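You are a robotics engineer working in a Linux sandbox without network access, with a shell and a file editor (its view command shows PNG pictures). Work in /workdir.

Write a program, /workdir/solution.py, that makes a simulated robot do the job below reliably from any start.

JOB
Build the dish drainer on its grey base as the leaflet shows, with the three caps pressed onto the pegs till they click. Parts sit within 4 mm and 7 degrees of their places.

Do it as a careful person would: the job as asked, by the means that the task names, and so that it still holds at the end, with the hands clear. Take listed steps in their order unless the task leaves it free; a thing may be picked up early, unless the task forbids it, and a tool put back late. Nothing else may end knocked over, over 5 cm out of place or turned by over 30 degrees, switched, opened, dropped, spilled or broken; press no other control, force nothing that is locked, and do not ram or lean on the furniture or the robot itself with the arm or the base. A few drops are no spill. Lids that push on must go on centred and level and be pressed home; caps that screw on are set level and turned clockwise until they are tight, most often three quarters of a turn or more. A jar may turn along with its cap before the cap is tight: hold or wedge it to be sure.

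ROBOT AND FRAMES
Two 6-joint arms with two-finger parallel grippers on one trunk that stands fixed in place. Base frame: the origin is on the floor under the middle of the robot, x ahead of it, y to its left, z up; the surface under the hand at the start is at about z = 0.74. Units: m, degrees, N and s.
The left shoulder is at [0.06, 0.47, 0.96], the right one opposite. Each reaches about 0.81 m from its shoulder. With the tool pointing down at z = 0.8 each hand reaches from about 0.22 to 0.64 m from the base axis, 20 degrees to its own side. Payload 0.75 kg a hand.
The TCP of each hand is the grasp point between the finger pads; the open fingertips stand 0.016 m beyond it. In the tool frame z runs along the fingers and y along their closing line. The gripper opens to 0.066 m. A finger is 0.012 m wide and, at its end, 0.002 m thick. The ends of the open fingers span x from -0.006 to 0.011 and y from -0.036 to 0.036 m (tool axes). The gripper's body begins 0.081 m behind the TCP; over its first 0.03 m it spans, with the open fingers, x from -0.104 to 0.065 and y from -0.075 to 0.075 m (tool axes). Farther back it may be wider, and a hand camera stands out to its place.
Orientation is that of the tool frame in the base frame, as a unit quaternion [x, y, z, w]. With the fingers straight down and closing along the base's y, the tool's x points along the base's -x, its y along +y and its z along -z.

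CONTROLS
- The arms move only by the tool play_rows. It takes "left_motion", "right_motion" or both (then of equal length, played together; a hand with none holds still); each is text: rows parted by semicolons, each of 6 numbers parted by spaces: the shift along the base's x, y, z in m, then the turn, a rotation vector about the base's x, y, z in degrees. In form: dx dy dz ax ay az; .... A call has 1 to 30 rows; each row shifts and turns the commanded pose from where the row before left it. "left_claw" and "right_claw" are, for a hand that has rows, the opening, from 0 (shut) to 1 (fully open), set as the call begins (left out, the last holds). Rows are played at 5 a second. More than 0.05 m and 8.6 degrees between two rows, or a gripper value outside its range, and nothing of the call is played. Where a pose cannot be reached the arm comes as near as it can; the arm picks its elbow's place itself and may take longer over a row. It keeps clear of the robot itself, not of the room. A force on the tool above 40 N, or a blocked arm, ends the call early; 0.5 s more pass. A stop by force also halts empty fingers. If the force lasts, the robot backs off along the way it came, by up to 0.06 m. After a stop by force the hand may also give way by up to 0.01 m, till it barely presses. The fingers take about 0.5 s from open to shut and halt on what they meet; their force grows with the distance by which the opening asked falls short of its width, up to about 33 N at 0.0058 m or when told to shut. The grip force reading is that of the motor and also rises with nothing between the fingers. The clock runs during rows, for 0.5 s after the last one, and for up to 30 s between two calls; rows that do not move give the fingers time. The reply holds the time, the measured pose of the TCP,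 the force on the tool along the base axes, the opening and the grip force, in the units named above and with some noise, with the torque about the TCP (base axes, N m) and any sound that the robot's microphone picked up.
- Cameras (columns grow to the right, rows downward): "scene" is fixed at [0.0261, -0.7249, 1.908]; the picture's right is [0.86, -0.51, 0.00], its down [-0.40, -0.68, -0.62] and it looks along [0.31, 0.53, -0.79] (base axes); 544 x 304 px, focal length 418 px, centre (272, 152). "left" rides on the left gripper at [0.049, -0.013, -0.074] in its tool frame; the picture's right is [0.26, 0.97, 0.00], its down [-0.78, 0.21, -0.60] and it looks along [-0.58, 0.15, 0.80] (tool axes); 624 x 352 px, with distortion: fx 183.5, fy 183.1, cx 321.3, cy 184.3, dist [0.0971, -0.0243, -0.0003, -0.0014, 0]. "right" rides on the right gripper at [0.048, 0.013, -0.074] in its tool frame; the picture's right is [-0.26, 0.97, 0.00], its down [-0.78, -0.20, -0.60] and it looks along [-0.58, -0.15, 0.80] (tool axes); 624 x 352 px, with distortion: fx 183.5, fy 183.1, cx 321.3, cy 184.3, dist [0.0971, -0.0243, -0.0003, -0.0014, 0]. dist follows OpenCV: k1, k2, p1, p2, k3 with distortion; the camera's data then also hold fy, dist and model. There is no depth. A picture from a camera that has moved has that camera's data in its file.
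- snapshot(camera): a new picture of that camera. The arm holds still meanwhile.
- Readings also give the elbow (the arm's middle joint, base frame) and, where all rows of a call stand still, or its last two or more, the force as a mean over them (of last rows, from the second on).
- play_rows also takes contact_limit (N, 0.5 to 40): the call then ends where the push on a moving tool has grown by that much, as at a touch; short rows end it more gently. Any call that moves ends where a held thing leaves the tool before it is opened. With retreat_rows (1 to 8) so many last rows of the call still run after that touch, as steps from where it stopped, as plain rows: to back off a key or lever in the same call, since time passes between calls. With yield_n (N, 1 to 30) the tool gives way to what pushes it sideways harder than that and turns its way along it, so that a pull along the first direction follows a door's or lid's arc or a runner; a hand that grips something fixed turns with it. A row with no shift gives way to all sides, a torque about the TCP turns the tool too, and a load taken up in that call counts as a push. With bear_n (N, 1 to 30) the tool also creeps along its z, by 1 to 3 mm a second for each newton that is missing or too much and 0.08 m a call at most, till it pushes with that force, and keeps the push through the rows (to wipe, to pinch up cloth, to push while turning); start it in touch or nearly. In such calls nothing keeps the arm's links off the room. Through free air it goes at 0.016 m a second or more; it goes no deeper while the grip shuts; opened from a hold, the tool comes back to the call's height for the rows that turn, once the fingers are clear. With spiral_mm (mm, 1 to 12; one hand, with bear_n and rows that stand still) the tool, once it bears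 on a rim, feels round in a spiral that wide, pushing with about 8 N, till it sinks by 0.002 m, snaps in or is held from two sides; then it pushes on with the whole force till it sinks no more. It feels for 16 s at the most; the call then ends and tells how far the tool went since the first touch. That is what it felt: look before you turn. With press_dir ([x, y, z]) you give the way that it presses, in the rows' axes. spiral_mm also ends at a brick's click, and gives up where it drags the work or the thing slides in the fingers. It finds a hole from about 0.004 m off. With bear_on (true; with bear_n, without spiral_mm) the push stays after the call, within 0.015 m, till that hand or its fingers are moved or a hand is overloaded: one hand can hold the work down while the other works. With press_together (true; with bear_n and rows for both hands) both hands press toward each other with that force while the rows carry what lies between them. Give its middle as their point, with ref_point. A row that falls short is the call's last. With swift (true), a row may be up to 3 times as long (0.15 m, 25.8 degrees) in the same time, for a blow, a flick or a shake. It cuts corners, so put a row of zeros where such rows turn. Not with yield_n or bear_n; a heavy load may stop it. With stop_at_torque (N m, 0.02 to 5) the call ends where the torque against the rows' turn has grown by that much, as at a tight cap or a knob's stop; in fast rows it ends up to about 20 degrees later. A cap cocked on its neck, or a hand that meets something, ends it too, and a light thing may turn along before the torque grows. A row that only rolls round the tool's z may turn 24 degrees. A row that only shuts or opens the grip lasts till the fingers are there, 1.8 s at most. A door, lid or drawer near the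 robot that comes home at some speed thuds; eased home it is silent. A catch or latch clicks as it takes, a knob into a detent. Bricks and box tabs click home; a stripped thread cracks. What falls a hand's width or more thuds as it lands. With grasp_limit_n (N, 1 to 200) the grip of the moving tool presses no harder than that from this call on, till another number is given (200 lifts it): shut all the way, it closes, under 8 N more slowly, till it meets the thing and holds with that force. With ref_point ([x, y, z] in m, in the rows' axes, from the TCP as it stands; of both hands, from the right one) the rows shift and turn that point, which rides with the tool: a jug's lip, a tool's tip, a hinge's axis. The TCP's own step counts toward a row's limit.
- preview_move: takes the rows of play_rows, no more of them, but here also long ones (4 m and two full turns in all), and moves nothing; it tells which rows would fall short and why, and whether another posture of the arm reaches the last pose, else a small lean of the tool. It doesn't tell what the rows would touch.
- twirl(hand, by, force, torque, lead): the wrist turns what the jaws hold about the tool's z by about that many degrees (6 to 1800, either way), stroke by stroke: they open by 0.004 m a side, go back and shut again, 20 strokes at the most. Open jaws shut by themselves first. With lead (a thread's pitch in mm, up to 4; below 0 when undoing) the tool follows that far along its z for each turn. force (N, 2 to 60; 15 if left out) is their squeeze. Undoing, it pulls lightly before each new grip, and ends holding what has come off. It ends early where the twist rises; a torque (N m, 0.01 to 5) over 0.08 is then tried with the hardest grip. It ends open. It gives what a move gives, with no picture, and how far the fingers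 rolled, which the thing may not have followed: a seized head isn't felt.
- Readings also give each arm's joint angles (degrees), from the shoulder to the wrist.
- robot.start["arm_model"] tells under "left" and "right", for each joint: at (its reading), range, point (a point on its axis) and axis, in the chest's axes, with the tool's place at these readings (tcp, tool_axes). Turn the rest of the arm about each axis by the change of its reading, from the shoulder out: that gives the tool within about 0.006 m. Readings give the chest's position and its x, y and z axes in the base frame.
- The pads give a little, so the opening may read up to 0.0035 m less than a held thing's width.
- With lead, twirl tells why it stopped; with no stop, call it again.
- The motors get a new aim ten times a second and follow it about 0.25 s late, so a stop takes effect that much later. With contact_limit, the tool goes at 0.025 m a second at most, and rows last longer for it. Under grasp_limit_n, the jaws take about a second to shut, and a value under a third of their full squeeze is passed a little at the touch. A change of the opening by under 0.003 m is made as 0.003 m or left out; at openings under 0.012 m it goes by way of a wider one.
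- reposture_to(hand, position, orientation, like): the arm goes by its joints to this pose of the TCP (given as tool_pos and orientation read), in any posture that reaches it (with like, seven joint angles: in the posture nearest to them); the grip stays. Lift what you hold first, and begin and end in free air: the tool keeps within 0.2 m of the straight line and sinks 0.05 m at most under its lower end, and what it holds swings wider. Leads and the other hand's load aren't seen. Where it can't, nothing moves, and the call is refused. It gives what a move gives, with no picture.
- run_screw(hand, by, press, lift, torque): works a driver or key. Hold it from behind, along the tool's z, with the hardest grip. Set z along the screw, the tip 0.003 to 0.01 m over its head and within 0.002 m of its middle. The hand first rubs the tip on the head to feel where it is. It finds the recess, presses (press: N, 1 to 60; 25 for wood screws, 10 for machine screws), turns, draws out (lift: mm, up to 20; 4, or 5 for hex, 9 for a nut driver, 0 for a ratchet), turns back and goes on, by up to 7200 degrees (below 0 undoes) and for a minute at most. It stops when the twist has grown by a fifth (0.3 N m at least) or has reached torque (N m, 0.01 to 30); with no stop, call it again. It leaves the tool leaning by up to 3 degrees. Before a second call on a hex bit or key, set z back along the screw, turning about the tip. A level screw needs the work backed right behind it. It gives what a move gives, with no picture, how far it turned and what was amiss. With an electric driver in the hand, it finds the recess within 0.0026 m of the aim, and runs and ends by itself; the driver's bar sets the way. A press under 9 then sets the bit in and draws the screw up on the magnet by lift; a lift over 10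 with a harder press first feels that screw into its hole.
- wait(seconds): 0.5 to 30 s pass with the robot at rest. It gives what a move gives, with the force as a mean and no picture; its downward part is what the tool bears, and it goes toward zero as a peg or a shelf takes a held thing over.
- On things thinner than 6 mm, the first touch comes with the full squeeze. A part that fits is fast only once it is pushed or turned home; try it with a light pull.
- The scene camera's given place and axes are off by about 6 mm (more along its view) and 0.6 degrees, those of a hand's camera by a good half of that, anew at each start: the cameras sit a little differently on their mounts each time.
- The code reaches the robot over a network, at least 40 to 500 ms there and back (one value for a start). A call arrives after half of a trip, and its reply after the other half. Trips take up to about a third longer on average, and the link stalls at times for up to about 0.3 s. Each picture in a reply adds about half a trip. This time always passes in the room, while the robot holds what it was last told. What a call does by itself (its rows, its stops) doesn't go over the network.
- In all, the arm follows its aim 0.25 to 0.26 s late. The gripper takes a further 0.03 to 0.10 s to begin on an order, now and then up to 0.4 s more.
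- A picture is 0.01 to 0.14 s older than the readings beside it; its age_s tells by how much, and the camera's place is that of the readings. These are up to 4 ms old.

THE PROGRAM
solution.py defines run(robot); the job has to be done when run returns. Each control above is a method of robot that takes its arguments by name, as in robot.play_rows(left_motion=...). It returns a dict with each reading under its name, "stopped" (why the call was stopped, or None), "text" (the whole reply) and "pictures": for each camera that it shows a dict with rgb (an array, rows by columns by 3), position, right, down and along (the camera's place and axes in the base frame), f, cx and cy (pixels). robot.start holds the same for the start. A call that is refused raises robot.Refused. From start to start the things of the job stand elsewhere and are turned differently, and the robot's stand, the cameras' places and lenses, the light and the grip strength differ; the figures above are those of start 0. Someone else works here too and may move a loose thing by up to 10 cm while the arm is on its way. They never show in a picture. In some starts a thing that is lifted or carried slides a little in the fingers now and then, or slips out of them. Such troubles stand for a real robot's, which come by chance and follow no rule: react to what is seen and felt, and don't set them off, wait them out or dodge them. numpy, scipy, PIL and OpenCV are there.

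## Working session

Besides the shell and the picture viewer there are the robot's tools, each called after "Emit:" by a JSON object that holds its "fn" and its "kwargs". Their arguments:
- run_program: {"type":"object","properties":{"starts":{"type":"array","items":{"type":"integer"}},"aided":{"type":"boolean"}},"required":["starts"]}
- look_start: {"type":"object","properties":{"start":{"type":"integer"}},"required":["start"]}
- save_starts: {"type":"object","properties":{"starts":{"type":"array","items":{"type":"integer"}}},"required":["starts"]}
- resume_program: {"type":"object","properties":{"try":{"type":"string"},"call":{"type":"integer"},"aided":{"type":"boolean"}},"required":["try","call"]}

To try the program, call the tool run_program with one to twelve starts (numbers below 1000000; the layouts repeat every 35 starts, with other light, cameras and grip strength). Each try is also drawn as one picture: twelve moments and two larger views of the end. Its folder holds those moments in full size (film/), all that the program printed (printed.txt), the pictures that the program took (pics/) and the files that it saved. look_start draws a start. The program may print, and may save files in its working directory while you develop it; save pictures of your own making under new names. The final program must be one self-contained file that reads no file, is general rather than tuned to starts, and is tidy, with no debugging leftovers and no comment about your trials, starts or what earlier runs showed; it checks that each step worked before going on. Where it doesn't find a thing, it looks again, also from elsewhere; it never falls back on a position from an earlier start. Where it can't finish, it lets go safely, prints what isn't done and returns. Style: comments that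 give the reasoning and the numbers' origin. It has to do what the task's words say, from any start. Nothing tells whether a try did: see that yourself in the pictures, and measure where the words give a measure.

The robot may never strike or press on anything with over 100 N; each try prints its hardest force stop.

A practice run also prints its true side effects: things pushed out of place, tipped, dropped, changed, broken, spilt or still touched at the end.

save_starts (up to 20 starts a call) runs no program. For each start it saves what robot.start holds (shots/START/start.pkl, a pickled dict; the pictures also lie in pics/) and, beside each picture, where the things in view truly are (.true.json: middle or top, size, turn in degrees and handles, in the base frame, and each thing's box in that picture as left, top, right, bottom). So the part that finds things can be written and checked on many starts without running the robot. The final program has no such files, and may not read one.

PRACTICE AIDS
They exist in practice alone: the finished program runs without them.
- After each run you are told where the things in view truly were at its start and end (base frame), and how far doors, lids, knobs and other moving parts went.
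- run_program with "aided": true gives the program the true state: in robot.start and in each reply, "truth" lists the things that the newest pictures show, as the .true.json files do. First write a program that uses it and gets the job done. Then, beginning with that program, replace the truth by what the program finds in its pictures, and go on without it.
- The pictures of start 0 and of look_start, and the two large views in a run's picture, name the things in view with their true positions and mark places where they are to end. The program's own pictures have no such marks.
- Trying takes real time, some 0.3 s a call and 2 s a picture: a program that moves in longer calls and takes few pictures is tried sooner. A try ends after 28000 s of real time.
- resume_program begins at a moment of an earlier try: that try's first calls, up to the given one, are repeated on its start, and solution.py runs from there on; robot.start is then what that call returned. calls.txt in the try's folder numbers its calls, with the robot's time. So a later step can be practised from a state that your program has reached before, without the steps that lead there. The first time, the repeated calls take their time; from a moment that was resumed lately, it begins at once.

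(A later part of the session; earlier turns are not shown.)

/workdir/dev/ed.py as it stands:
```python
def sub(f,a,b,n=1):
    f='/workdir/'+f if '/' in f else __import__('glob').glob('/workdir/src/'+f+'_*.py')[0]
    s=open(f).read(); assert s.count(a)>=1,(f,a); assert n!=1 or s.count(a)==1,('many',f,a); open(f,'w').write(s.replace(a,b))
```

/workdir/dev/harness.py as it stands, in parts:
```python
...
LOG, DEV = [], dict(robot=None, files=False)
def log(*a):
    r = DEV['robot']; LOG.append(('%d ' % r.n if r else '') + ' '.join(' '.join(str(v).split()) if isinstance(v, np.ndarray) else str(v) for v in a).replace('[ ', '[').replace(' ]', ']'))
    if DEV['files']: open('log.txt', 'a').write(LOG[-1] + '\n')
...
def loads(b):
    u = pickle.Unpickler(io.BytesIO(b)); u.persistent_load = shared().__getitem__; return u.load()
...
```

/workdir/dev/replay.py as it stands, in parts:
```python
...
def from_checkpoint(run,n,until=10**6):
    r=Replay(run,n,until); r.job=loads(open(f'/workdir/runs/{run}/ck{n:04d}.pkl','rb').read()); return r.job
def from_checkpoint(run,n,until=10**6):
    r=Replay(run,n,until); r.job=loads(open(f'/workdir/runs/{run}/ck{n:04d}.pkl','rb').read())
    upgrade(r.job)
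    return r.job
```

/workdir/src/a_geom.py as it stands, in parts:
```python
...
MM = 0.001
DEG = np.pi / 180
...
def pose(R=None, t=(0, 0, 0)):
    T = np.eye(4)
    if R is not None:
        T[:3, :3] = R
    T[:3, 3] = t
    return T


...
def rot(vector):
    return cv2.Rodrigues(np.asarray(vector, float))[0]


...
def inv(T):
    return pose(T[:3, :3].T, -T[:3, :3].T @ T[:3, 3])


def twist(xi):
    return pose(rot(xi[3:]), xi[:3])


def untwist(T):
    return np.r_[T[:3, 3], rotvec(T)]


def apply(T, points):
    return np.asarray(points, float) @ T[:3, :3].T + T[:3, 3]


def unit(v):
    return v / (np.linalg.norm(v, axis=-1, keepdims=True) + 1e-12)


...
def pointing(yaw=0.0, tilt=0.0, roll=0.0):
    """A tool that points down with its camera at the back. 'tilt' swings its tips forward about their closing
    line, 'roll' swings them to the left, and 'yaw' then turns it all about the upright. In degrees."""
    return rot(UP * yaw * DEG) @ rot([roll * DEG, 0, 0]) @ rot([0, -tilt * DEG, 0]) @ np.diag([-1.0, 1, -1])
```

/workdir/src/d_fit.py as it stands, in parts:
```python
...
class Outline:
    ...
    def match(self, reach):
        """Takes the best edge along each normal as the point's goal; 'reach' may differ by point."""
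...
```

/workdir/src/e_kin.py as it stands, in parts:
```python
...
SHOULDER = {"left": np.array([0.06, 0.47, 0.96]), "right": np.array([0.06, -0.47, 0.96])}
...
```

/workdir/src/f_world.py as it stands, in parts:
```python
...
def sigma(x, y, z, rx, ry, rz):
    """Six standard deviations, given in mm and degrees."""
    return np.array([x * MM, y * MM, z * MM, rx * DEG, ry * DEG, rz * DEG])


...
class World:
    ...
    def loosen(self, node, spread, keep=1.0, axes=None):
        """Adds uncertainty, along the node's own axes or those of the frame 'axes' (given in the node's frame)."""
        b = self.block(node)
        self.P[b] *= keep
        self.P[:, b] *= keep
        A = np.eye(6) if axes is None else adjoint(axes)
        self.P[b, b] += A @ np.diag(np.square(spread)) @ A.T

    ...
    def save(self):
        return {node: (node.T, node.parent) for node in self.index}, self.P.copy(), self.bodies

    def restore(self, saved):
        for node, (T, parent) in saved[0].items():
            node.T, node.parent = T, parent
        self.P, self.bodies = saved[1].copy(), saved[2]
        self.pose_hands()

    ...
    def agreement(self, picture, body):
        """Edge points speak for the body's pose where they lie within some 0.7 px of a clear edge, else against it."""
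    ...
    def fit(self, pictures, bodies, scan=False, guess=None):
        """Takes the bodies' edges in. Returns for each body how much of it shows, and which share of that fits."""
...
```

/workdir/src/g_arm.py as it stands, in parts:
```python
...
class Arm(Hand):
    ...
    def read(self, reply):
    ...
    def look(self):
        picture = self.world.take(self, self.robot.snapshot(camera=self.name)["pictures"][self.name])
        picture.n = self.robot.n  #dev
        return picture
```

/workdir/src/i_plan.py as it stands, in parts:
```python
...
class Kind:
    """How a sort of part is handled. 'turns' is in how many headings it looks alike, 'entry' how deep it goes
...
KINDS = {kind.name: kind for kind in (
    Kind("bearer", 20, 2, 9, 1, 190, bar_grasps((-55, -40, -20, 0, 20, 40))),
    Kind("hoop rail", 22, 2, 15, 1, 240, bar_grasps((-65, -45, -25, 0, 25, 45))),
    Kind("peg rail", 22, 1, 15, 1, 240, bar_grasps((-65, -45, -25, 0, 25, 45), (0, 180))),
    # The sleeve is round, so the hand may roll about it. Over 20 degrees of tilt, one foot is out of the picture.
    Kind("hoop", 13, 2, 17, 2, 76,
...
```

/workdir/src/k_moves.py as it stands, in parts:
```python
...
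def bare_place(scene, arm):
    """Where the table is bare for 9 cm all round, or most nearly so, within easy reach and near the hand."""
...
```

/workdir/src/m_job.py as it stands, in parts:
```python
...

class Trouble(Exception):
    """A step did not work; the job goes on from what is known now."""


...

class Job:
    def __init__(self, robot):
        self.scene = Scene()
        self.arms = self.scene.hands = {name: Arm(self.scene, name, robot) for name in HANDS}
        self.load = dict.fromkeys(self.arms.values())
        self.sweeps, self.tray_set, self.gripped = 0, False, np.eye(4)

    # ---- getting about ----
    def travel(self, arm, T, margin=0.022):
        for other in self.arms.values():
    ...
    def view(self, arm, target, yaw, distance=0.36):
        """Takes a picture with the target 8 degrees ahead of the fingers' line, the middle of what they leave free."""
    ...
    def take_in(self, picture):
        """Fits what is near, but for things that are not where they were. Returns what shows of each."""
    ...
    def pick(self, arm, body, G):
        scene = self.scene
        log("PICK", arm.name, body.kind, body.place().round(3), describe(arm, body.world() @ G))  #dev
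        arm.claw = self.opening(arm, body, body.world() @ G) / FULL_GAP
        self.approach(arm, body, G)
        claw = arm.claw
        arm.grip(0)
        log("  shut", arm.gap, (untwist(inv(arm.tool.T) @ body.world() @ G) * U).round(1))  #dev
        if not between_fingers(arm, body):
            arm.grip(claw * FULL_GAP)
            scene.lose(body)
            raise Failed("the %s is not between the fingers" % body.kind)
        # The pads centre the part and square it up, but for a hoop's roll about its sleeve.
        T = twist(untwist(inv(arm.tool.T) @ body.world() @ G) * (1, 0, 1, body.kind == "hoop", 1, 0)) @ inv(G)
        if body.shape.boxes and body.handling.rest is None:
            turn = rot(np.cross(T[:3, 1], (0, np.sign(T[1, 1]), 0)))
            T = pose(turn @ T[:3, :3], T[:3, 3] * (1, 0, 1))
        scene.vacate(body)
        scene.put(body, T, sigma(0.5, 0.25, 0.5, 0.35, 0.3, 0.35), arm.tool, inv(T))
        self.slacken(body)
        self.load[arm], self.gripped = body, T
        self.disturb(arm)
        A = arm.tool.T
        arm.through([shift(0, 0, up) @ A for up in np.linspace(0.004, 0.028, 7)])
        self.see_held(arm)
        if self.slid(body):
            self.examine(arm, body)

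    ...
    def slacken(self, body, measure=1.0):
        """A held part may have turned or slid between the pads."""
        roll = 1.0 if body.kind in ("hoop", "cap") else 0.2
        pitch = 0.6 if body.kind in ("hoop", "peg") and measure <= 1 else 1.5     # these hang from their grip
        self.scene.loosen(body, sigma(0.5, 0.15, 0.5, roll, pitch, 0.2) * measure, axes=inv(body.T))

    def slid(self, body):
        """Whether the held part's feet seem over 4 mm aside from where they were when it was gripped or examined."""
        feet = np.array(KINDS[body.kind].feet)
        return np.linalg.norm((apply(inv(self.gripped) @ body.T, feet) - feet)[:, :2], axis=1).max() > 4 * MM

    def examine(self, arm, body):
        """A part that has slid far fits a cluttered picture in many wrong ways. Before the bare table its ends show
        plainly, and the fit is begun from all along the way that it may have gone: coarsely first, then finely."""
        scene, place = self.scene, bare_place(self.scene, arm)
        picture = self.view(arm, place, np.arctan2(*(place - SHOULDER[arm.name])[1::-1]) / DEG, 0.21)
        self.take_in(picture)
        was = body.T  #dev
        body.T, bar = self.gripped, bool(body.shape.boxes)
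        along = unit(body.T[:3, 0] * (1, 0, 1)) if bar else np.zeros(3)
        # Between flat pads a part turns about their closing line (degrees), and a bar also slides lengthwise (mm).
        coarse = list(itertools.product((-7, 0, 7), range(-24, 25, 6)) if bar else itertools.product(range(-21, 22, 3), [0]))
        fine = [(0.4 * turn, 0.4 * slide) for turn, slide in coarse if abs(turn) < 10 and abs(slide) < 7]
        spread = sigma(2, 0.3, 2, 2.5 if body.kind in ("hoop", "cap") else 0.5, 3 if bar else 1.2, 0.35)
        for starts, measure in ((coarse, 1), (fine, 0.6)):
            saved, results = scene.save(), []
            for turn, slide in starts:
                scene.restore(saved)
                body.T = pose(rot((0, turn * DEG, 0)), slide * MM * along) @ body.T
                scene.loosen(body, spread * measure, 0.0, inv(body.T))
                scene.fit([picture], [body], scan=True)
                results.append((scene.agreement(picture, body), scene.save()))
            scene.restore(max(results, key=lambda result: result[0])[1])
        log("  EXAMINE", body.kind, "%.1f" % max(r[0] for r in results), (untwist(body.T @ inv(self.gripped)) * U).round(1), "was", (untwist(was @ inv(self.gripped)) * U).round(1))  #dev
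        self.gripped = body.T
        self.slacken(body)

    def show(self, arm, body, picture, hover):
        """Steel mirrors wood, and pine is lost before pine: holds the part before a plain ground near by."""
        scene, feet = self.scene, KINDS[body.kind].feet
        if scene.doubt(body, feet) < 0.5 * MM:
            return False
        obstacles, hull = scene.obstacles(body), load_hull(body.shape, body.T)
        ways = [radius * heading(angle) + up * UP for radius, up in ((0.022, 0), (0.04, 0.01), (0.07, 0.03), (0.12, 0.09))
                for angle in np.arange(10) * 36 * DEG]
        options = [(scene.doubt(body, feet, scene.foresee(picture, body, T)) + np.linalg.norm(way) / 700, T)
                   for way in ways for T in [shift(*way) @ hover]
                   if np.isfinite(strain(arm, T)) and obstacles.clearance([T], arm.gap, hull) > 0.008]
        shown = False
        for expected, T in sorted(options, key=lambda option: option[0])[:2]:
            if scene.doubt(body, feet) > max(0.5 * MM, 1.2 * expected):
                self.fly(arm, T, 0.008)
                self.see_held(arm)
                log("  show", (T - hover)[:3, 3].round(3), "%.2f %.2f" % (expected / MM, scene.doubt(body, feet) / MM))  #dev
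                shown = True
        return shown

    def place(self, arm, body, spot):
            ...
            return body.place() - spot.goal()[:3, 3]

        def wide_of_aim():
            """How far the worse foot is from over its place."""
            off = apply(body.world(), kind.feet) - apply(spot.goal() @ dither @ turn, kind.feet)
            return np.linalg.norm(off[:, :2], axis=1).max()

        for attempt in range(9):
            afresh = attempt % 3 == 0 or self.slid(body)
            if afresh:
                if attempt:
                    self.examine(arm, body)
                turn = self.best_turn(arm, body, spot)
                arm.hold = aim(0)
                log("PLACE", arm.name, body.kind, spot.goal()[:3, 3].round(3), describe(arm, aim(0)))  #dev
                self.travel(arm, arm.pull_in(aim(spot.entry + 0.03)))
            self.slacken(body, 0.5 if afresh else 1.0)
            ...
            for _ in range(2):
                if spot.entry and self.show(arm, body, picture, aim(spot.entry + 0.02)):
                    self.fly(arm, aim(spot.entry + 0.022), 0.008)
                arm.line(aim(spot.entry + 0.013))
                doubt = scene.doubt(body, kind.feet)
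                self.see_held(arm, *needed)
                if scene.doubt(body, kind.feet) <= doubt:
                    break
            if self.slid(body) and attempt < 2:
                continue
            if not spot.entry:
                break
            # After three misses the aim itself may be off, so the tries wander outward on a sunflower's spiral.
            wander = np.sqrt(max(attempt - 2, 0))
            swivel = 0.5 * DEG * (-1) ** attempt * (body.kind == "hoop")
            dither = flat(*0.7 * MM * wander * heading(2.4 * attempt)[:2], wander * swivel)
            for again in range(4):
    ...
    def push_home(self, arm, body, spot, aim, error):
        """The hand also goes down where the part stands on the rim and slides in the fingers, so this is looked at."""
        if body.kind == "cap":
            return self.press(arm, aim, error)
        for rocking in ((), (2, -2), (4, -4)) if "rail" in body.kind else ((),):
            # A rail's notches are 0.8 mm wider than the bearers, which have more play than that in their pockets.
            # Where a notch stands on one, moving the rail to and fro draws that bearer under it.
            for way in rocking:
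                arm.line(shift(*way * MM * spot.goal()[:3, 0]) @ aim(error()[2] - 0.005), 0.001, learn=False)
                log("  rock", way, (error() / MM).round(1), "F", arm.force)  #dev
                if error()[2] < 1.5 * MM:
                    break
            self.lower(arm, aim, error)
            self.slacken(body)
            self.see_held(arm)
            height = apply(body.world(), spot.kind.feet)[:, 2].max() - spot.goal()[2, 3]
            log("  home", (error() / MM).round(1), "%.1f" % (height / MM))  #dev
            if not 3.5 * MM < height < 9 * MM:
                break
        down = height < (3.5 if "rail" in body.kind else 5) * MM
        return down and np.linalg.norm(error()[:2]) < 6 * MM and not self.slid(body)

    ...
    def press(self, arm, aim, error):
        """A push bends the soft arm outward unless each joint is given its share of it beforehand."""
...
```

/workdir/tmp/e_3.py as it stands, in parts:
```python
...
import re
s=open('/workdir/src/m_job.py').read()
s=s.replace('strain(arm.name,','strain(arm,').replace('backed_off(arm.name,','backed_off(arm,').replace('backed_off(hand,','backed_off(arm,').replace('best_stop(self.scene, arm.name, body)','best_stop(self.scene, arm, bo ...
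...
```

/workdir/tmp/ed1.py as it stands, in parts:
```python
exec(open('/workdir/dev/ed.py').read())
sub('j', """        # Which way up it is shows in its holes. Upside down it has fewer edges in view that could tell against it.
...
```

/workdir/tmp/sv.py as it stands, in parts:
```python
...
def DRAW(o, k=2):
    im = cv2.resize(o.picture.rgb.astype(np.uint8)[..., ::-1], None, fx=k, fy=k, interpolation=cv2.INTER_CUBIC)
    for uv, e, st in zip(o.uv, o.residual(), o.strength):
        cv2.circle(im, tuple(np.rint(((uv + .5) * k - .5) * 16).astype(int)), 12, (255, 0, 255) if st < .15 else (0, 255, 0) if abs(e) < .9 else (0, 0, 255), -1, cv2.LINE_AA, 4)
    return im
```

View /workdir/tmp/m.jpg

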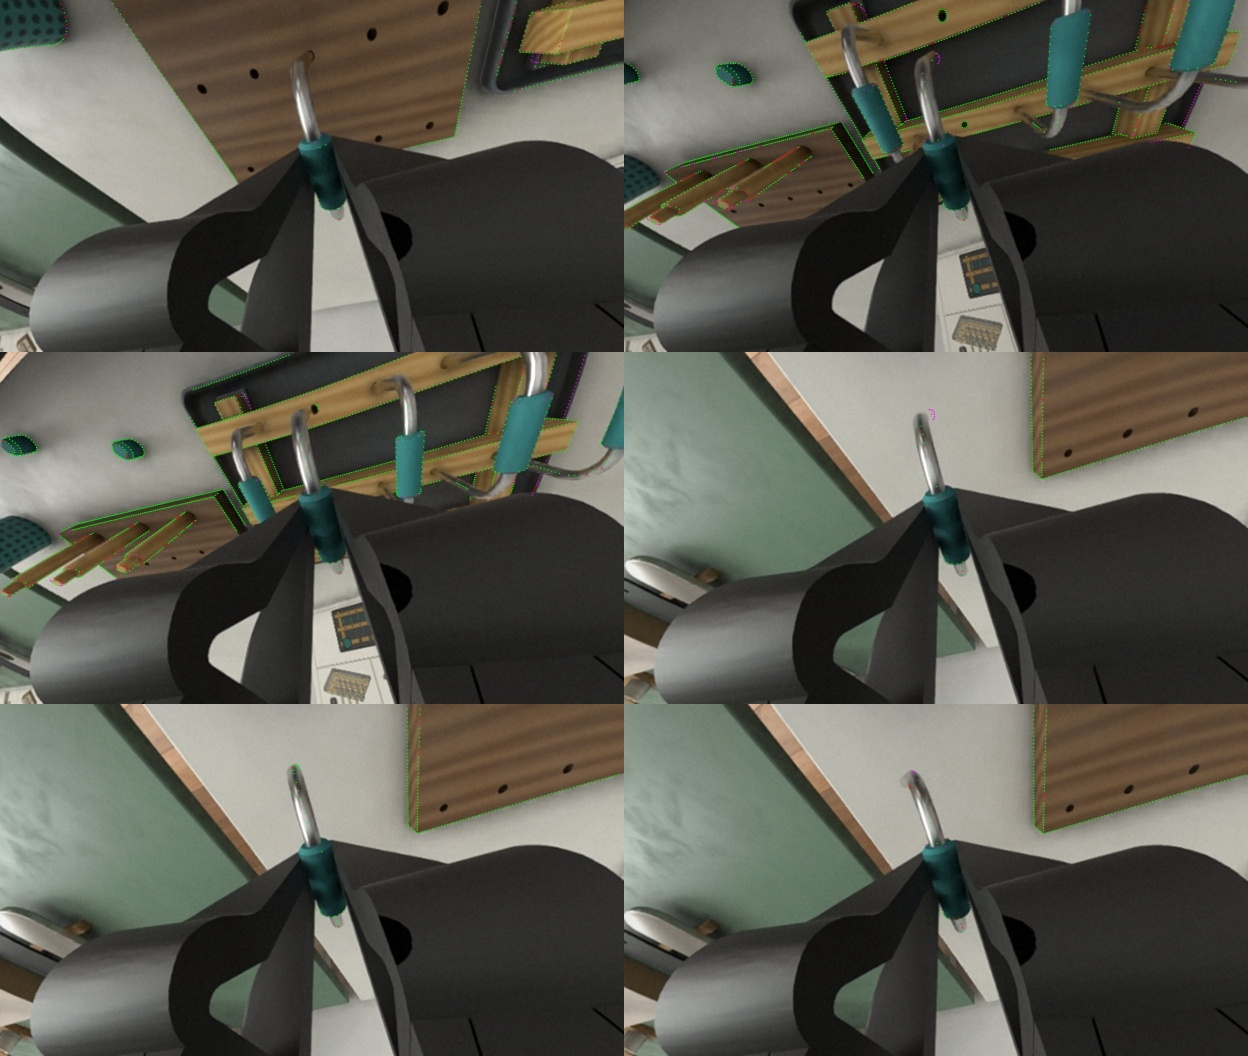

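```bash
cd /workdir; cat > tmp/x7.py <<'EOF'
import glob,re,numpy as np,collections
R=collections.defaultdict(list)
for f in sorted(glob.glob('/workdir/runs/04[0-6]_*/log.txt')):
    cur=None
    for l in open(f):
        m=re.match(r'\d+ PICK \w+ ([a-z ]+) \[.*lean (\d+)',l)
        if m: cur=[m.group(1),int(m.group(2)),0,None,None]
        if cur and '  plunge' in l:
            k=l.split(']')[0].split('[')[1]
            if k!=cur[3]: cur[2]+=1; cur[3]=k
            if cur[4] is None: cur[4]=max(map(float,l.split('sd [')[1].split(']')[0].split()))
        if cur and (' END' in l or 'TROUBLE' in l):
            if cur[2]: R[cur[0],min((0,10,18,27,35),key=lambda a:abs(a-cur[1]))].append((cur[2],cur[4]))
            cur=None
for k,v in sorted(R.items()):
    v=np.array(v); print(k,len(v),'first %.2f mean %.2f  >=4: %d  sd %.2f'%((v[:,0]==1).mean(),v[:,0].mean(),(v[:,0]>=4).sum(),np.median(v[:,1])))
EOF
python3 tmp/x7.py; sed -n 1,135p src/i_plan.py
```

```text
('bearer', 0) 37 first 0.84 mean 1.19  >=4: 0  sd 0.60
('bearer', 10) 38 first 0.71 mean 1.34  >=4: 0  sd 0.50
('bearer', 18) 23 first 0.65 mean 1.52  >=4: 1  sd 0.40
('bearer', 27) 2 first 1.00 mean 1.00  >=4: 0  sd 0.80
('cap', 0) 2 first 1.00 mean 1.00  >=4: 0  sd 0.40
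('cap', 10) 19 first 1.00 mean 1.00  >=4: 0  sd 0.40
('cap', 18) 66 first 0.94 mean 1.08  >=4: 0  sd 0.50
('cap', 27) 25 first 0.84 mean 1.16  >=4: 0  sd 0.60
('cap', 35) 12 first 0.92 mean 1.08  >=4: 0  sd 0.80
('cup', 0) 13 first 0.85 mean 1.15  >=4: 0  sd 0.20
('cup', 10) 19 first 0.95 mean 1.05  >=4: 0  sd 0.20
('cup', 18) 4 first 1.00 mean 1.00  >=4: 0  sd 0.20
('cup', 27) 2 first 1.00 mean 1.00  >=4: 0  sd 0.25
('cup', 35) 3 first 1.00 mean 1.00  >=4: 0  sd 0.30
('hoop', 0) 12 first 0.75 mean 2.42  >=4: 2  sd 0.60
('hoop', 10) 56 first 0.88 mean 1.27  >=4: 1  sd 0.40
('hoop', 18) 72 first 0.86 mean 1.25  >=4: 1  sd 0.30
('hoop', 27) 80 first 0.71 mean 1.65  >=4: 6  sd 0.40
('hoop', 35) 37 first 0.62 mean 1.84  >=4: 3  sd 0.40
('hoop rail', 0) 42 first 0.93 mean 1.24  >=4: 1  sd 0.40
('hoop rail', 10) 47 first 0.89 mean 1.15  >=4: 1  sd 0.50
('hoop rail', 18) 7 first 0.86 mean 1.14  >=4: 0  sd 0.40
('peg', 10) 5 first 1.00 mean 1.00  >=4: 0  sd 0.30
('peg', 18) 48 first 0.73 mean 1.42  >=4: 2  sd 0.30
('peg', 27) 47 first 0.72 mean 1.38  >=4: 0  sd 0.30
('peg', 35) 43 first 0.63 mean 1.74  >=4: 4  sd 0.40
('peg rail', 0) 6 first 0.83 mean 1.17  >=4: 0  sd 0.40
('peg rail', 10) 18 first 0.83 mean 1.22  >=4: 0  sd 0.40
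('peg rail', 18) 13 first 0.85 mean 1.23  >=4: 0  sd 0.40
('peg rail', 27) 8 first 0.50 mean 1.50  >=4: 0  sd 0.40
('peg rail', 35) 2 first 0.00 mean 2.50  >=4: 0  sd 1.05


# ----------------------------------------------------------------------------
# Planning: which hand takes a part how. Costs are squares of how far a hold
# is from an easy one, each in the measure at which it begins to matter.
# ----------------------------------------------------------------------------
class Kind:
    """How a sort of part is handled. 'turns' is in how many headings it looks alike, 'entry' how deep it goes
    into its seat, and 'care' how much more than a pick its seating needs an arm that is not stretched.
    A fallen part has a Kind of its own, with the poses in which it lies on the table ('rest') and topples ('brink')."""

    def __init__(self, name, width, turns, entry, care, span, grasps, rest=None, brink=None):
        self.name, self.shape, self.width, self.entry, self.care = name, SHAPES[name], width * MM, entry * MM, care
        self.rest, self.brink = rest, brink
        self.feet = np.array([(-span / 2, 0, 0), (span / 2, 0, 0)]) * MM
        self.turns = np.array([flat(0, 0, 2 * np.pi * i / turns) for i in range(turns)])
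        self.grasps, self.cost = (np.array(column) for column in zip(*grasps))


def bar_grasps(offsets, yaws=(0,)):
    """Across the bar with the tips 4 mm over its underside. Far off its middle its weight would turn it,
    and with much tilt the camera comes down on it.
    Right by the stand the hand has to lean sideways; the pads then roll the bar till it lies square in them."""
    square = [(pose(pointing(0, tilt), (x * MM, 0, 0.0228)), (x / 42) ** 2 + 0.4 * (tilt < 5) + 2 * (tilt > 35))
              for x in offsets for tilt in (-15, 0, 12, 22, 31, 39)]
    leaning = [(pose(pointing(0, 0, roll), (x * MM, 0, 0.012)) @ shift(0, 0, -0.0164), 20.0)
               for x in (-25, 0) for roll in (-20, 20)]
    return [(flat(0, 0, yaw * DEG) @ G, cost) for yaw in yaws for G, cost in square + leaning]


KINDS = {kind.name: kind for kind in (
    Kind("bearer", 20, 2, 9, 1, 190, bar_grasps((-55, -40, -20, 0, 20, 40))),
    Kind("hoop rail", 22, 2, 15, 1, 240, bar_grasps((-65, -45, -25, 0, 25, 45))),
    Kind("peg rail", 22, 1, 15, 1, 240, bar_grasps((-65, -45, -25, 0, 25, 45), (0, 180))),
    # The sleeve is round, so the hand may roll about it. Over 20 degrees of tilt, one foot is out of the picture.
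    Kind("hoop", 13, 2, 17, 2, 76,
         [(pose(pointing(0, tilt, roll), (0, 0, 0.0925)), ((tilt - 12) / 25) ** 2 + 2.5 * (tilt > 20))
          for tilt in (-12, 0, 10, 16, 24, 32, 40) for roll in range(-36, 37, 9)]),
    # A low grip leaves the foot less lever against the pads; from a steep one the foot is hidden.
    Kind("peg", 14, 24, 17, 2, 0,
         [(pose(pointing(0, tilt), (0, 0, z * MM)), ((tilt - 28) / 15) ** 2 + (z - 66) / 50)
          for tilt in (12, 20, 28, 35, 42, 49) for z in (66, 86)]),
    # A cap is lower than the fingertips are long, so it is taken by their last 13 mm.
    Kind("cap", 18, 24, 12, 1, 0,
         [(pose(pointing(0, tilt), (0, 0, 0.0085)) @ shift(-0.0034, 0, -0.011), ((tilt - 18) / 25) ** 2)
          for tilt in (-28, -15, 0, 11, 20, 28, 36, 43)]
         + [(pose(pointing(0, tilt), (0, 0, 0.0115)) @ shift(-0.0005, 0, -0.0135), 8.0) for tilt in (43, 49, 54)]),
    Kind("cup", 54, 24, 15, 1, 0,
         [(pose(pointing(0, tilt), (0, 0, 0.076)), ((tilt - 12) / 30) ** 2) for tilt in (-28, -15, 0, 12, 22, 31, 39)]))}


def by_the_tips(R, point, depth):
    """The grasp in which the middle of the fingers' ends is that far beyond the point."""
    return pose(R, point) @ shift(-0.0034, 0, depth - 0.0164)


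def fallen_round(name, radius, height, depth):
    """A hand that takes a lying part leaning by some 45 degrees, stands it up by leaning as much the other way.
    One that is upside down is first laid on its side. 'height' is where on its axis it is taken."""
    kind, rest = KINDS[name], shift(-height, 0, radius) @ pose(rot([0, 90 * DEG, 0]))
    grasps = [(by_the_tips(pointing(0, side * tilt), (0, 0, height), depth), 0.0)
              for side in (1, -1) for tilt in (20, 38, 45, 53, 62, 90, 127, 135, 142)]
    return Kind(name, kind.width / MM, 24, kind.entry / MM, 1, 0, grasps, rest)


def fallen_hoop():
    """The sleeve lies 6 mm over the table, so the hand may lean by 20 degrees at most to take it."""
    grasps = [(by_the_tips(pointing(0, 0, side * roll), (0, 0, 0.0915), depth * MM), (8 - depth) / 2)
              for side in (1, -1) for roll, depth in ((15, 8), (35, 8), (55, 5), (70, 2), (78, 3), (88, 4))]
    return Kind("hoop", 13, 2, 17, 1, 76, grasps, shift(0, 0.05, 0.003) @ pose(rot([88 * DEG, 0, 0])))


def fallen_bar(name, quarters):
    """A bar that has rolled by quarter turns cannot be set upright with a finger under it. It is taken by the last
    8 mm of the fingers, and set on an edge 5 degrees past its balance; any farther and the hand would touch the table."""
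    sizes, side = (SHAPES[name].boxes[0][1][1] * 2, 0.026 if name == "bearer" else 0.028), np.sign(quarters)
    wide, tall = sizes[::-1] if quarters % 2 else sizes

    def lying(quarters, tall):
        return shift(0, 0, tall / 2) @ pose(rot([quarters * np.pi / 2, 0, 0])) @ shift(0, 0, -sizes[1] / 2)

    offsets = (-30, 30) if name == "bearer" and quarters % 2 else (-30, 0, 30)     # no finger goes into the middle notch
    grasps = [(inv(lying(quarters, tall)) @ by_the_tips(pointing(yaw, tilt), (x * MM, 0, tall), 0.008), (x / 40) ** 2)
              for yaw in (0, 180) for tilt in (0, 8, 20, 32) for x in offsets]
    edge = shift(0, -side * tall / 2, 0)
    brink = edge @ pose(rot([side * (np.arctan(tall / wide) - 5 * DEG), 0, 0])) @ inv(edge) @ lying(quarters - side, wide)
    return Kind(name, wide / MM, 1, 0, 1, 0, grasps, lying(quarters, tall), shift(0, 0, -MM) @ brink)


FALLEN = {"peg": fallen_round("peg", 0.007, 0.07, 0.0025), "cap": fallen_round("cap", 0.009, 0.0088, 0.004),
          "cup": fallen_round("cup", 0.027, 0.058, 0.01), "hoop": fallen_hoop(),
          **{(name, quarters): fallen_bar(name, quarters)
             for name in ("bearer", "hoop rail", "peg rail") for quarters in (-2, -1, 1, 2)}}


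def handling(name, X):
    """How a part in the pose X is handled."""
    if name in FALLEN:
        return KINDS[name] if X[2, 2] > np.cos(25 * DEG) else FALLEN[name]
    return FALLEN.get((name, round(np.arctan2(X[2, 1], X[2, 2]) / (np.pi / 2))), KINDS[name])


# The leaflet's steps in their order, with the seats in the tray's frame: bearers on its floor, rails 15 mm deep
# in their notches, hoops and pegs down in their holes, caps 12 mm over the pegs' tips, the cup on its pin.
STEPS = (("bearer", [flat(x, 0, 90 * DEG, 0.006) for x in (-0.12, 0.12)]),
         ("hoop rail", [shift(0, y, 0.017) for y in (-0.076, 0)]),
         ("peg rail", [shift(0, 0.076, 0.017)]),
         ("hoop", [flat(0.048 * i, -0.038, 90 * DEG, 0.028) for i in range(-2, 3)]),
         ("peg", [shift(x, 0.076, 0.028) for x in (-0.096, -0.036, 0.024)]),
         ("cap", [shift(x, 0.076, 0.126) for x in (-0.096, -0.036, 0.024)]),
         ("cup", [shift(0.108, 0.076, 0.045)]))


# The room that the hand has to have. Where that leaves no way, it may brush a thing and go nearer its joints' ends.
USUAL, LENIENT = 0.0015, -0.002


def beyond(value, limit, measure):
    return (np.maximum(value - limit, 0) / measure) ** 2


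def strain(arm, T, care=1.0, lenient=False):
    """The cost of tool poses; infinite out of reach, near a joint's end or near the straight wrist."""
    _, shoulder, _, roll, bend, spin = np.moveaxis(arm.angles_for(T), -1, 0) / DEG
    wrist = wrist_of(arm.name, arm.nominal(T))
    reach = np.maximum(np.linalg.norm(wrist, axis=-1), np.linalg.norm(wrist + 0.025 * UP, axis=-1))
    lean = np.arccos(np.clip(-T[..., 2, 2], -1, 1)) / DEG
    cost = (care * (beyond(reach, 0.5, 0.045) + beyond(reach, REACH, 0.002)) + beyond(-reach, -0.3, 0.07)
            + beyond(shoulder, 65, 1) + beyond(-bend, -45, 15) + (roll / 50) ** 2 + beyond(np.abs(spin), 90, 40)
            + (lean / 32) ** 2 + beyond(lean, 60, 10))
    for failed in arm.failed:   # holds within some 5 cm and 25 degrees of one that has failed are shunned
        cost = cost + 8 * np.exp(-((((T - failed) * (1, 1, 1, 12)) / 0.6) ** 2).sum((-2, -1)))
    possible = ((reach < REACH + 0.008 + 0.004 * lenient) & (reach > 0.17) & (shoulder < 69 + lenient)
                & (bend > 18 - 9 * lenient) & (bend < 118 + 4 * lenient)
                & (np.abs(roll) < 80 + 6 * lenient) & (np.abs(spin) < 155 + 10 * lenient))
```

```bash
cd /workdir; export OMP_NUM_THREADS=1; cat tmp/r1.py; ls runs/046_start153/ck0[4-9]*; python3 - <<'EOF'
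exec(open('/workdir/dev/ed.py').read())
s=open('src/m_job.py').read()
a=s.index('    def slid(self, body):'); b=s.index('    def show(self, arm, body, picture, hover):')
s=s[:a]+'''    def examine(self, arm, body):
        """A part that has slid far fits a cluttered picture in many wrong ways. Before the bare table its ends show
        plainly, and the fit is begun from all along the ways that it may have gone: coarsely first, then finely."""
        scene, place = self.scene, bare_place(self.scene, arm)
        picture = self.view(arm, place, np.arctan2(*(place - SHOULDER[arm.name])[1::-1]) / DEG, 0.21)
        self.take_in(picture)
        self.seek_in_hand(picture, body)

    def seek_in_hand(self, picture, body):
        # Between flat pads any part turns about their closing line; a bar also slides lengthwise, and a hoop rolls.
        scene, bar = self.scene, bool(body.shape.boxes)
        was = body.T  #dev
        slides = range(-24, 25, 6) if bar else [0]
        rolls = (-6, 0, 6) if body.kind == "hoop" else [0]
        coarse = np.array(list(itertools.product(slides, rolls, (-7, 0, 7) if bar else range(-21, 22, 3))))
        spread = sigma(2, 0.3, 2, 2.5 if body.kind in ("hoop", "cap") else 0.5, 3 if bar else 1.2, 0.35)
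        body.T = self.gripped
        for starts, measure in ((coarse, 1), (0.4 * coarse[np.abs(coarse).max(1) < 10], 0.6)):
            saved, results = scene.save(), []
            for slide, roll, turn in starts:
                scene.restore(saved)
                along = unit(body.T[:3, 0] * (1, 0, 1)) if slide or roll else np.zeros(3)
                body.T = pose(rot((0, turn * DEG, 0)) @ rot(roll * DEG * along), slide * MM * along) @ body.T
                scene.loosen(body, spread * measure, 0.0, inv(body.T))
                scene.fit([picture], [body], scan=True)
                # Of poses that look alike the nearest is the likeliest: 25 mm weigh as much as one edge point.
                results.append((scene.agreement(picture, body) - slip(body, self.gripped) / (25 * MM), scene.save()))
            scene.restore(max(results, key=lambda result: result[0])[1])
        log("  EXAMINE", body.kind, "%.1f" % max(r[0] for r in results), (untwist(body.T @ inv(self.gripped)) * U).round(1), "was", (untwist(was @ inv(self.gripped)) * U).round(1))  #dev
        self.gripped = body.T
        self.slacken(body)

'''+s[b:]
open('src/m_job.py','w').write(s)
sub('m','''class Job:
''','''def slip(body, T):
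    """How far the held part's feet are aside from where its earlier pose T in the hand had them."""
    feet = KINDS[body.kind].feet
    return np.linalg.norm((apply(inv(T) @ body.T, feet) - feet)[:, :2], axis=1).max()


class Job:
''')
sub('m','''        if self.slid(body):
            self.examine''','''        if slip(body, self.gripped) > SLID:
            self.examine''')
sub('m','''attempt % 3 == 0 or self.slid(body)''','''attempt % 3 == 0 or slip(body, self.gripped) > SLID''')
sub('m','''if self.slid(body) and attempt < 2:''','''if slip(body, self.gripped) > SLID and attempt < 2:''')
sub('m''','''and not self.slid(body)''','''and slip(body, before) < SLID''')
sub('m','''            return self.press(arm, aim, error)
''','''            return self.press(arm, aim, error)
        before = body.T
''')
sub('m','''

class Trouble(Exception):''','''
SLID = 4 * MM       # a held part that seems to have moved by more than this is past what one picture puts right


class Trouble(Exception):''')
sub('i','''    # The sleeve is round, so the hand may roll about it. Over 20 degrees of tilt, one foot is out of the picture.
    Kind("hoop", 13, 2, 17, 2, 76,
         [(pose(pointing(0, tilt, roll), (0, 0, 0.0925)), ((tilt - 12) / 25) ** 2 + 2.5 * (tilt > 20))
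''','''    # The sleeve is round, so the hand may roll about it. Over 20 degrees of tilt, one foot is out of the picture;
    # with little of either, the camera looks along the near leg and the fingers hide the far one.
    Kind("hoop", 13, 2, 17, 2, 76,
         [(pose(pointing(0, tilt, roll), (0, 0, 0.0925)),
           ((tilt - 12) / 25) ** 2 + 2.5 * (tilt > 20) + 3 * (tilt < 5 and abs(roll) < 18))
''')
EOF
sed -n 1,14p src/m_job.py; grep -n "RELAY *=" src/*.py
```

```text
from sv import *
run,ck,until=sys.argv[1],int(sys.argv[2]),int(sys.argv[3])
job=from_checkpoint(run,ck,until)
t=time.time()
try: job.work()
except Replay.End: pass
except Exception as e: print(repr(e))
for l in LOG: print(l[:190])
print(time.time()-t)
runs/046_start153/ck0427.pkl
runs/046_start153/ck0464.pkl
runs/046_start153/ck0625.pkl
runs/046_start153/ck0707.pkl
runs/046_start153/ck0716.pkl
runs/046_start153/ck0951.pkl


# ----------------------------------------------------------------------------
# The job
# ----------------------------------------------------------------------------
# A hand's views of its half of the table: ahead of the tray and to the hand's side (m), and the hand's heading.
SWEEP = ((0, 0, -80), (0, 0.05, -25), (-0.15, 0.14, -10), (0, 0.29, -80), (0, 0.52, -70), (0.03, 0.38, 0))

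SLID = 4 * MM       # a held part that seems to have moved by more than this is past what one picture puts right


class Trouble(Exception):
    """A step did not work; the job goes on from what is known now."""

src/k_moves.py:6:RELAY = 5.0     # the cost of putting a part down for the other hand or for another grasp
```

```bash
cd /workdir; export OMP_NUM_THREADS=1; sed -n 30,50p dev/replay.py; cat > tmp/x8.py <<'EOF'
from sv import *
run='046_start153'; ims=[]
for ck,n in [(625,527),(625,564),(625,614),(625,667),(951,792),(951,876),(951,956),(951,1048),(951,1147)]:
    job=from_checkpoint(run,ck,10**6); r=DEV['robot']
    r.log=[l for l in pickle.load(open(f'runs/{run}/log.pkl','rb')) if l[0]>=n-1]; r.i=0
    arm=job.arms['right']; body=job.load[arm]; p=arm.look(); job.take_in(p); t=time.time(); job.seek_in_hand(p,body)
    print(n,LOG[-1],'%.0fs'%(time.time()-t)); job.scene.fit([p],[body]); ims.append(DRAW(job.scene.outlines[0],4)[100:1100,850:1550][:,:,:])
cv2.imwrite('tmp/m.jpg',cv2.resize(np.vstack([np.hstack((ims+[ims[0]*0])[i:i+5]) for i in (0,5)]),None,fx=.5,fy=.5,interpolation=cv2.INTER_AREA))
EOF
python3 tmp/x8.py
```

```text
            if name=='snapshot': r['pictures']={k['camera']:picture_data(s.files[n])}; s.truth=r.get('truth',[])
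            else: s.prev=r
            return r
        return call
def from_checkpoint(run,n,until=10**6):
    r=Replay(run,n,until); r.job=loads(open(f'/workdir/runs/{run}/ck{n:04d}.pkl','rb').read()); return r.job
def from_checkpoint(run,n,until=10**6):
    r=Replay(run,n,until); r.job=loads(open(f'/workdir/runs/{run}/ck{n:04d}.pkl','rb').read())
    upgrade(r.job)
    return r.job
527 527   EXAMINE hoop 11.9 [-0. 0.2 1.4 -3.3 3.8 -0.3] was [-0. 0. -0. 0.5 0.1 -0.] 3s
564 564   EXAMINE hoop 12.7 [-0.1 0.1 1.8 0.5 -0.9 -0.1] was [-0.1 0. 0. 0.3 0.1 -0.] 3s
614 614   EXAMINE hoop 10.9 [1.1 0. -1.6 7.4 4.9 1.2] was [-0.1 0. 0. 0.5 0.1 -0.] 3s
667 667   EXAMINE hoop 8.3 [-0.5 -0.2 -1.5 4.6 0.3 0.9] was [-0. 0. -0. 0.4 0.1 -0.] 3s
792 792   EXAMINE hoop 9.2 [0.9 -0.1 0.1 -2.5 5. -0.1] was [0.7 -0. -2.2 -7.5 4.6 -0.5] 3s
876 876   EXAMINE hoop 7.6 [0.6 -0.1 -0.5 -3.6 5.6 -0.2] was [0.9 0. -2.4 -7.3 4.7 -0.5] 3s
956 956   EXAMINE hoop 10.2 [0. -0.2 -1.4 -8.6 4.6 -0.5] was [0.7 -0. -2.1 -8.3 4.1 -0.5] 3s
1048 1048   EXAMINE hoop 9.7 [0.4 -0. -2.9 -8.7 1. -0.4] was [0.8 0. -2.3 -7.3 4.6 -0.4] 3s
1147 1147   EXAMINE hoop 9.4 [0.1 -0.2 -3.1 -10.3 -1.2 -0.8] was [0.7 -0. -2.2 -7.5 4.5 -0.4] 3s
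```

View /workdir/tmp/m.jpg

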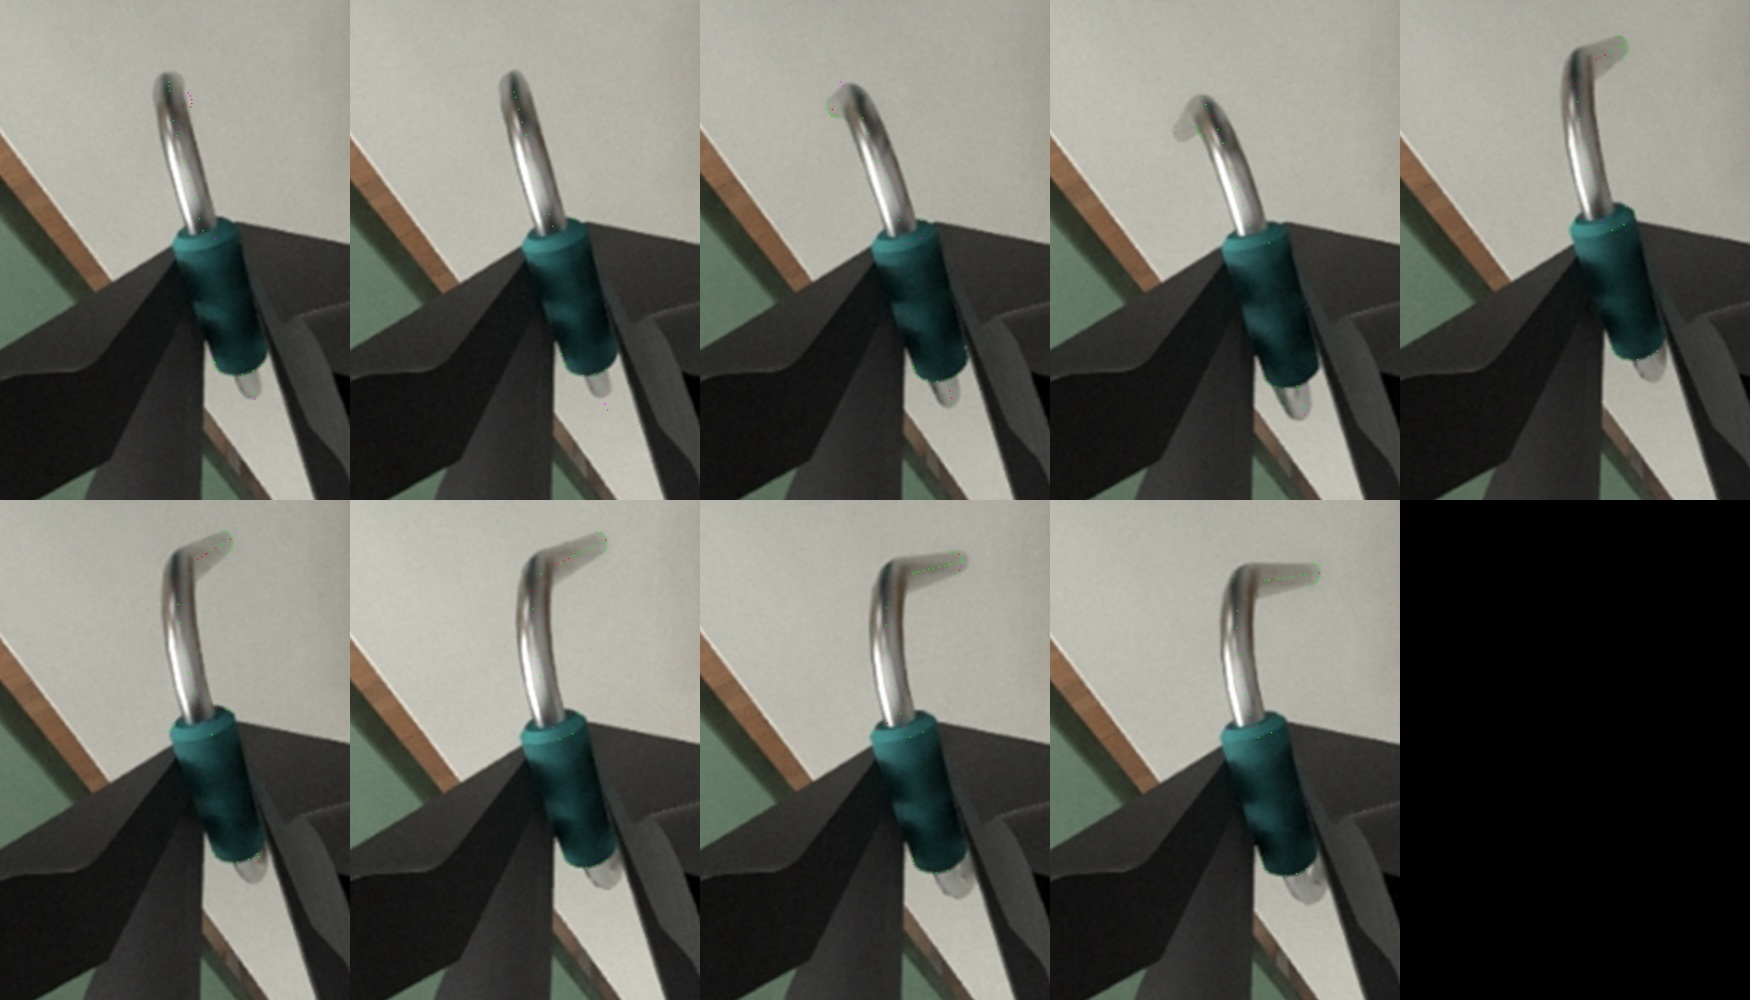

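```bash
cd /workdir; export OMP_NUM_THREADS=1; cat > tmp/x9.py <<'EOF'
from sv import *
class Rb: n=0; last={}; truth=[]
DEV['robot']=Rb()
for kind in sys.argv[1:]:
  E=[]
  for f in sorted(glob.glob(f'runs/044_*/bench_{kind}_*.pkl')):
    job=loads(open(f,'rb').read()); arm,body,p=job.bench; sc=job.scene
    ref=body.T; base=sc.save(); rnd=np.random.default_rng(list(f.encode())); feet=KINDS[body.kind].feet
    for k in range(2):
        sc.restore(base)
        xi=rnd.uniform(-1,1,6)*dict(hoop=sigma(3,0,3,0,17,.4),peg=sigma(3,0,4,1,15,0)).get(kind,sigma(18,0,3,0,8,0))*(1 if k else .15)
        job.gripped=twist(xi)@pose(rot(ref[:3,0]*rnd.uniform(-7,7)*DEG*(kind=='hoop')))@ref
        job.seek_in_hand(p,body); E.append(slip(body,ref)*1000)
  E=np.array(E)
  for k in (0,1): print(kind,'big' if k else 'small',len(E)//2,'%.2f %.2f %.2f %.2f'%tuple((E[k::2]<a).mean() for a in (1,1.5,2.5,4)))
EOF
python3 tmp/x9.py hoop & python3 tmp/x9.py peg bearer pegrail hooprail; wait; for s in 155 157 159 161; do echo == $s; grep -E "PICK|PLACE|TROUBLE|EXAMINE|END|SEARCH|found|TOW" runs/046_start$s/log.txt | cut -c1-110 | grep -B3 -A6 TROUBLE; done
```

```text
hoop small 30 0.83 0.83 0.97 1.00
hoop big 30 0.80 0.83 0.90 1.00
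peg small 18 0.78 0.89 1.00 1.00
peg big 18 0.78 0.83 0.94 0.94
bearer small 16 0.75 0.75 0.94 0.94
bearer big 16 0.81 0.81 0.88 0.94
pegrail small 10 0.90 1.00 1.00 1.00
pegrail big 10 0.80 0.90 0.90 0.90
hooprail small 12 1.00 1.00 1.00 1.00
hooprail big 12 0.83 1.00 1.00 1.00
== 155
97   END [0.3 0.9 -0.7 0.1 0.1 0.1]
97 PICK left bearer [0.486 0.496 0.74] reach 0.427 lean 0 q456 0 45 4
109 PLACE left bearer [0.442 0.264 0.746] reach 0.432 lean 1 q456 -0 46 -33
110 TROUBLE stopped in row 1 (left hand): the held thing left the tool; the commanded pose is now the measured
112 SEARCH close ('bearer', array([0.487, 0.496, 0.768]))
121   found bearer [0.486 0.486 0.74] False up 1.00
121 PICK left bearer [0.486 0.486 0.74] reach 0.446 lean 0 q456 0 47 -1
140 PLACE left bearer [0.442 0.264 0.746] reach 0.418 lean 1 q456 1 44 144
191   END [0.3 0.3 -0.2 -0. -0.2 0.2]
191 PICK left hoop rail [0.514 0.348 0.74] reach 0.470 lean 0 q456 -0 51 -18
--
675 PLACE right hoop [0.426 0.046 0.768] reach 0.537 lean 31 q456 8 39 47
702   END [-0.1 -1.2 0.5 1.8 0.1 -0.2]
702 PICK left peg [0.504 -0.104 0.745] reach 0.586 lean 49 q456 -34 34 47
722 TROUBLE the hand does not get to the peg 
723 PICK right peg [0.506 -0.106 0.745] reach 0.510 lean 20 q456 -5 42 26
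743 PLACE right peg [0.365 -0.062 0.74] reach 0.460 lean 20 q456 -21 41 58
754   END [0.2 0.3 -0.3 -0. 0.1 -0.]
754 PICK left peg [0.365 -0.062 0.74] reach 0.546 lean 20 q456 0 48 -0
772 PLACE left peg [0.533 0.128 0.768] reach 0.526 lean 18 q456 -2 49 5
794   END [-0.6 0.1 -0.5 0.1 -0.3 -0.]
== 157
109   END [0.3 0.5 0.1 0.5 0.4 -0.1]
109 PICK left bearer [0.331 0.501 0.74] reach 0.325 lean 15 q456 0 46 1
120 PLACE left bearer [0.265 0.055 0.746] reach 0.512 lean 15 q456 5 72 16
121 TROUBLE stopped in row 3 (left hand): the held thing left the tool; the commanded pose is now the measured
123 SEARCH close ('bearer', array([0.331, 0.5  , 0.797]))
132   found bearer [0.325 0.5 0.75] False up -0.01
132 PICK left bearer [0.325 0.5 0.75] reach 0.301 lean 1 q456 2 30 -7
144 PLACE left bearer [0.243 0.611 0.744] reach 0.415 lean 57 q456 -0 88 90
154 SEARCH close ('bearer', array([0.243, 0.611, 0.744]))
165   found bearer [0.25 0.615 0.74] False up 1.00
--
727   END [0. 0.6 0.4 -1.2 0.4 -0.2]
727 PICK right hoop [0.488 -0.164 0.745] reach 0.543 lean 24 q456 -24 77 61
746   EXAMINE hoop 14.6 [1.2 -0. 1.3 -0.1 -11.6 0.1] was [1. -0.1 1.5 -0.4 -11.5 -0.1]
746 TROUBLE no room to set the hoop as it is held 
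749   EXAMINE hoop 13.6 [0. -0. -0. 0. -0.1 0.1] was [-0. -0. -0. 0. -0. 0.]
749 PLACE right hoop [0.285 0.097 0.768] reach 0.578 lean 19 q456 -16 71 -20
768   END [0. 0.8 0.6 -1. 0. -0.1]
768 PICK right hoop [0.497 -0.121 0.745] reach 0.524 lean 33 q456 -37 61 76
781 PLACE right hoop [0.333 0.103 0.768] reach 0.537 lean 33 q456 19 40 -49
797   END [0.3 0.1 0.3 -0.2 0.1 0.1]
== 159
254 PLACE left hoop rail [0.434 -0.019 0.757] reach 0.555 lean 12 q456 -10 60 52
275   END [-0.4 0.2 -0.1 -0. 0.1 -0.2]
275 PICK left hoop rail [0.62 0.268 0.74] reach 0.533 lean 12 q456 6 50 -26
279 TROUBLE the hoop rail is not where it was 
280 SEARCH close ('hoop rail', array([0.62 , 0.268, 0.74]))
289   found hoop rail [0.568 0.24 0.74] False up 1.00
289 PICK left hoop rail [0.568 0.24 0.74] reach 0.498 lean 12 q456 8 44 -33
304 PLACE left hoop rail [0.359 -0.014 0.757] reach 0.516 lean 12 q456 -10 51 46
324   END [-0.3 0.2 0.4 0. 0.2 -0.1]
324 PICK left peg rail [0.552 0.315 0.74] reach 0.386 lean 22 q456 29 19 -51
== 161
55 PLACE left cap [0.617 0.479 0.74] reach 0.519 lean 27 q456 -34 51 90
66   END [0. 0.2 0.6 -0. 0. -0.]
66 TOW right [-0.123 -0.025 0.] reach 0.519 lean 10 q456 8 52 -46
71 TROUBLE the tray is not where it was 
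72 SEARCH close ('tray', array([0.497, -0.018,  0.74]))
81 TOW right [-0.052 -0.05 0.] reach 0.473 lean 0 q456 0 52 -34
106 PICK left bearer [0.429 0.486 0.74] reach 0.400 lean 15 q456 -17 49 -47
119 PLACE left bearer [0.397 -0.006 0.746] reach 0.544 lean 16 q456 16 57 112
131   END [0.5 1. -0.7 -0.2 -0. 0.2]
131 PICK right bearer [0.397 -0.005 0.746] reach 0.542 lean 12 q456 -12 58 67
```

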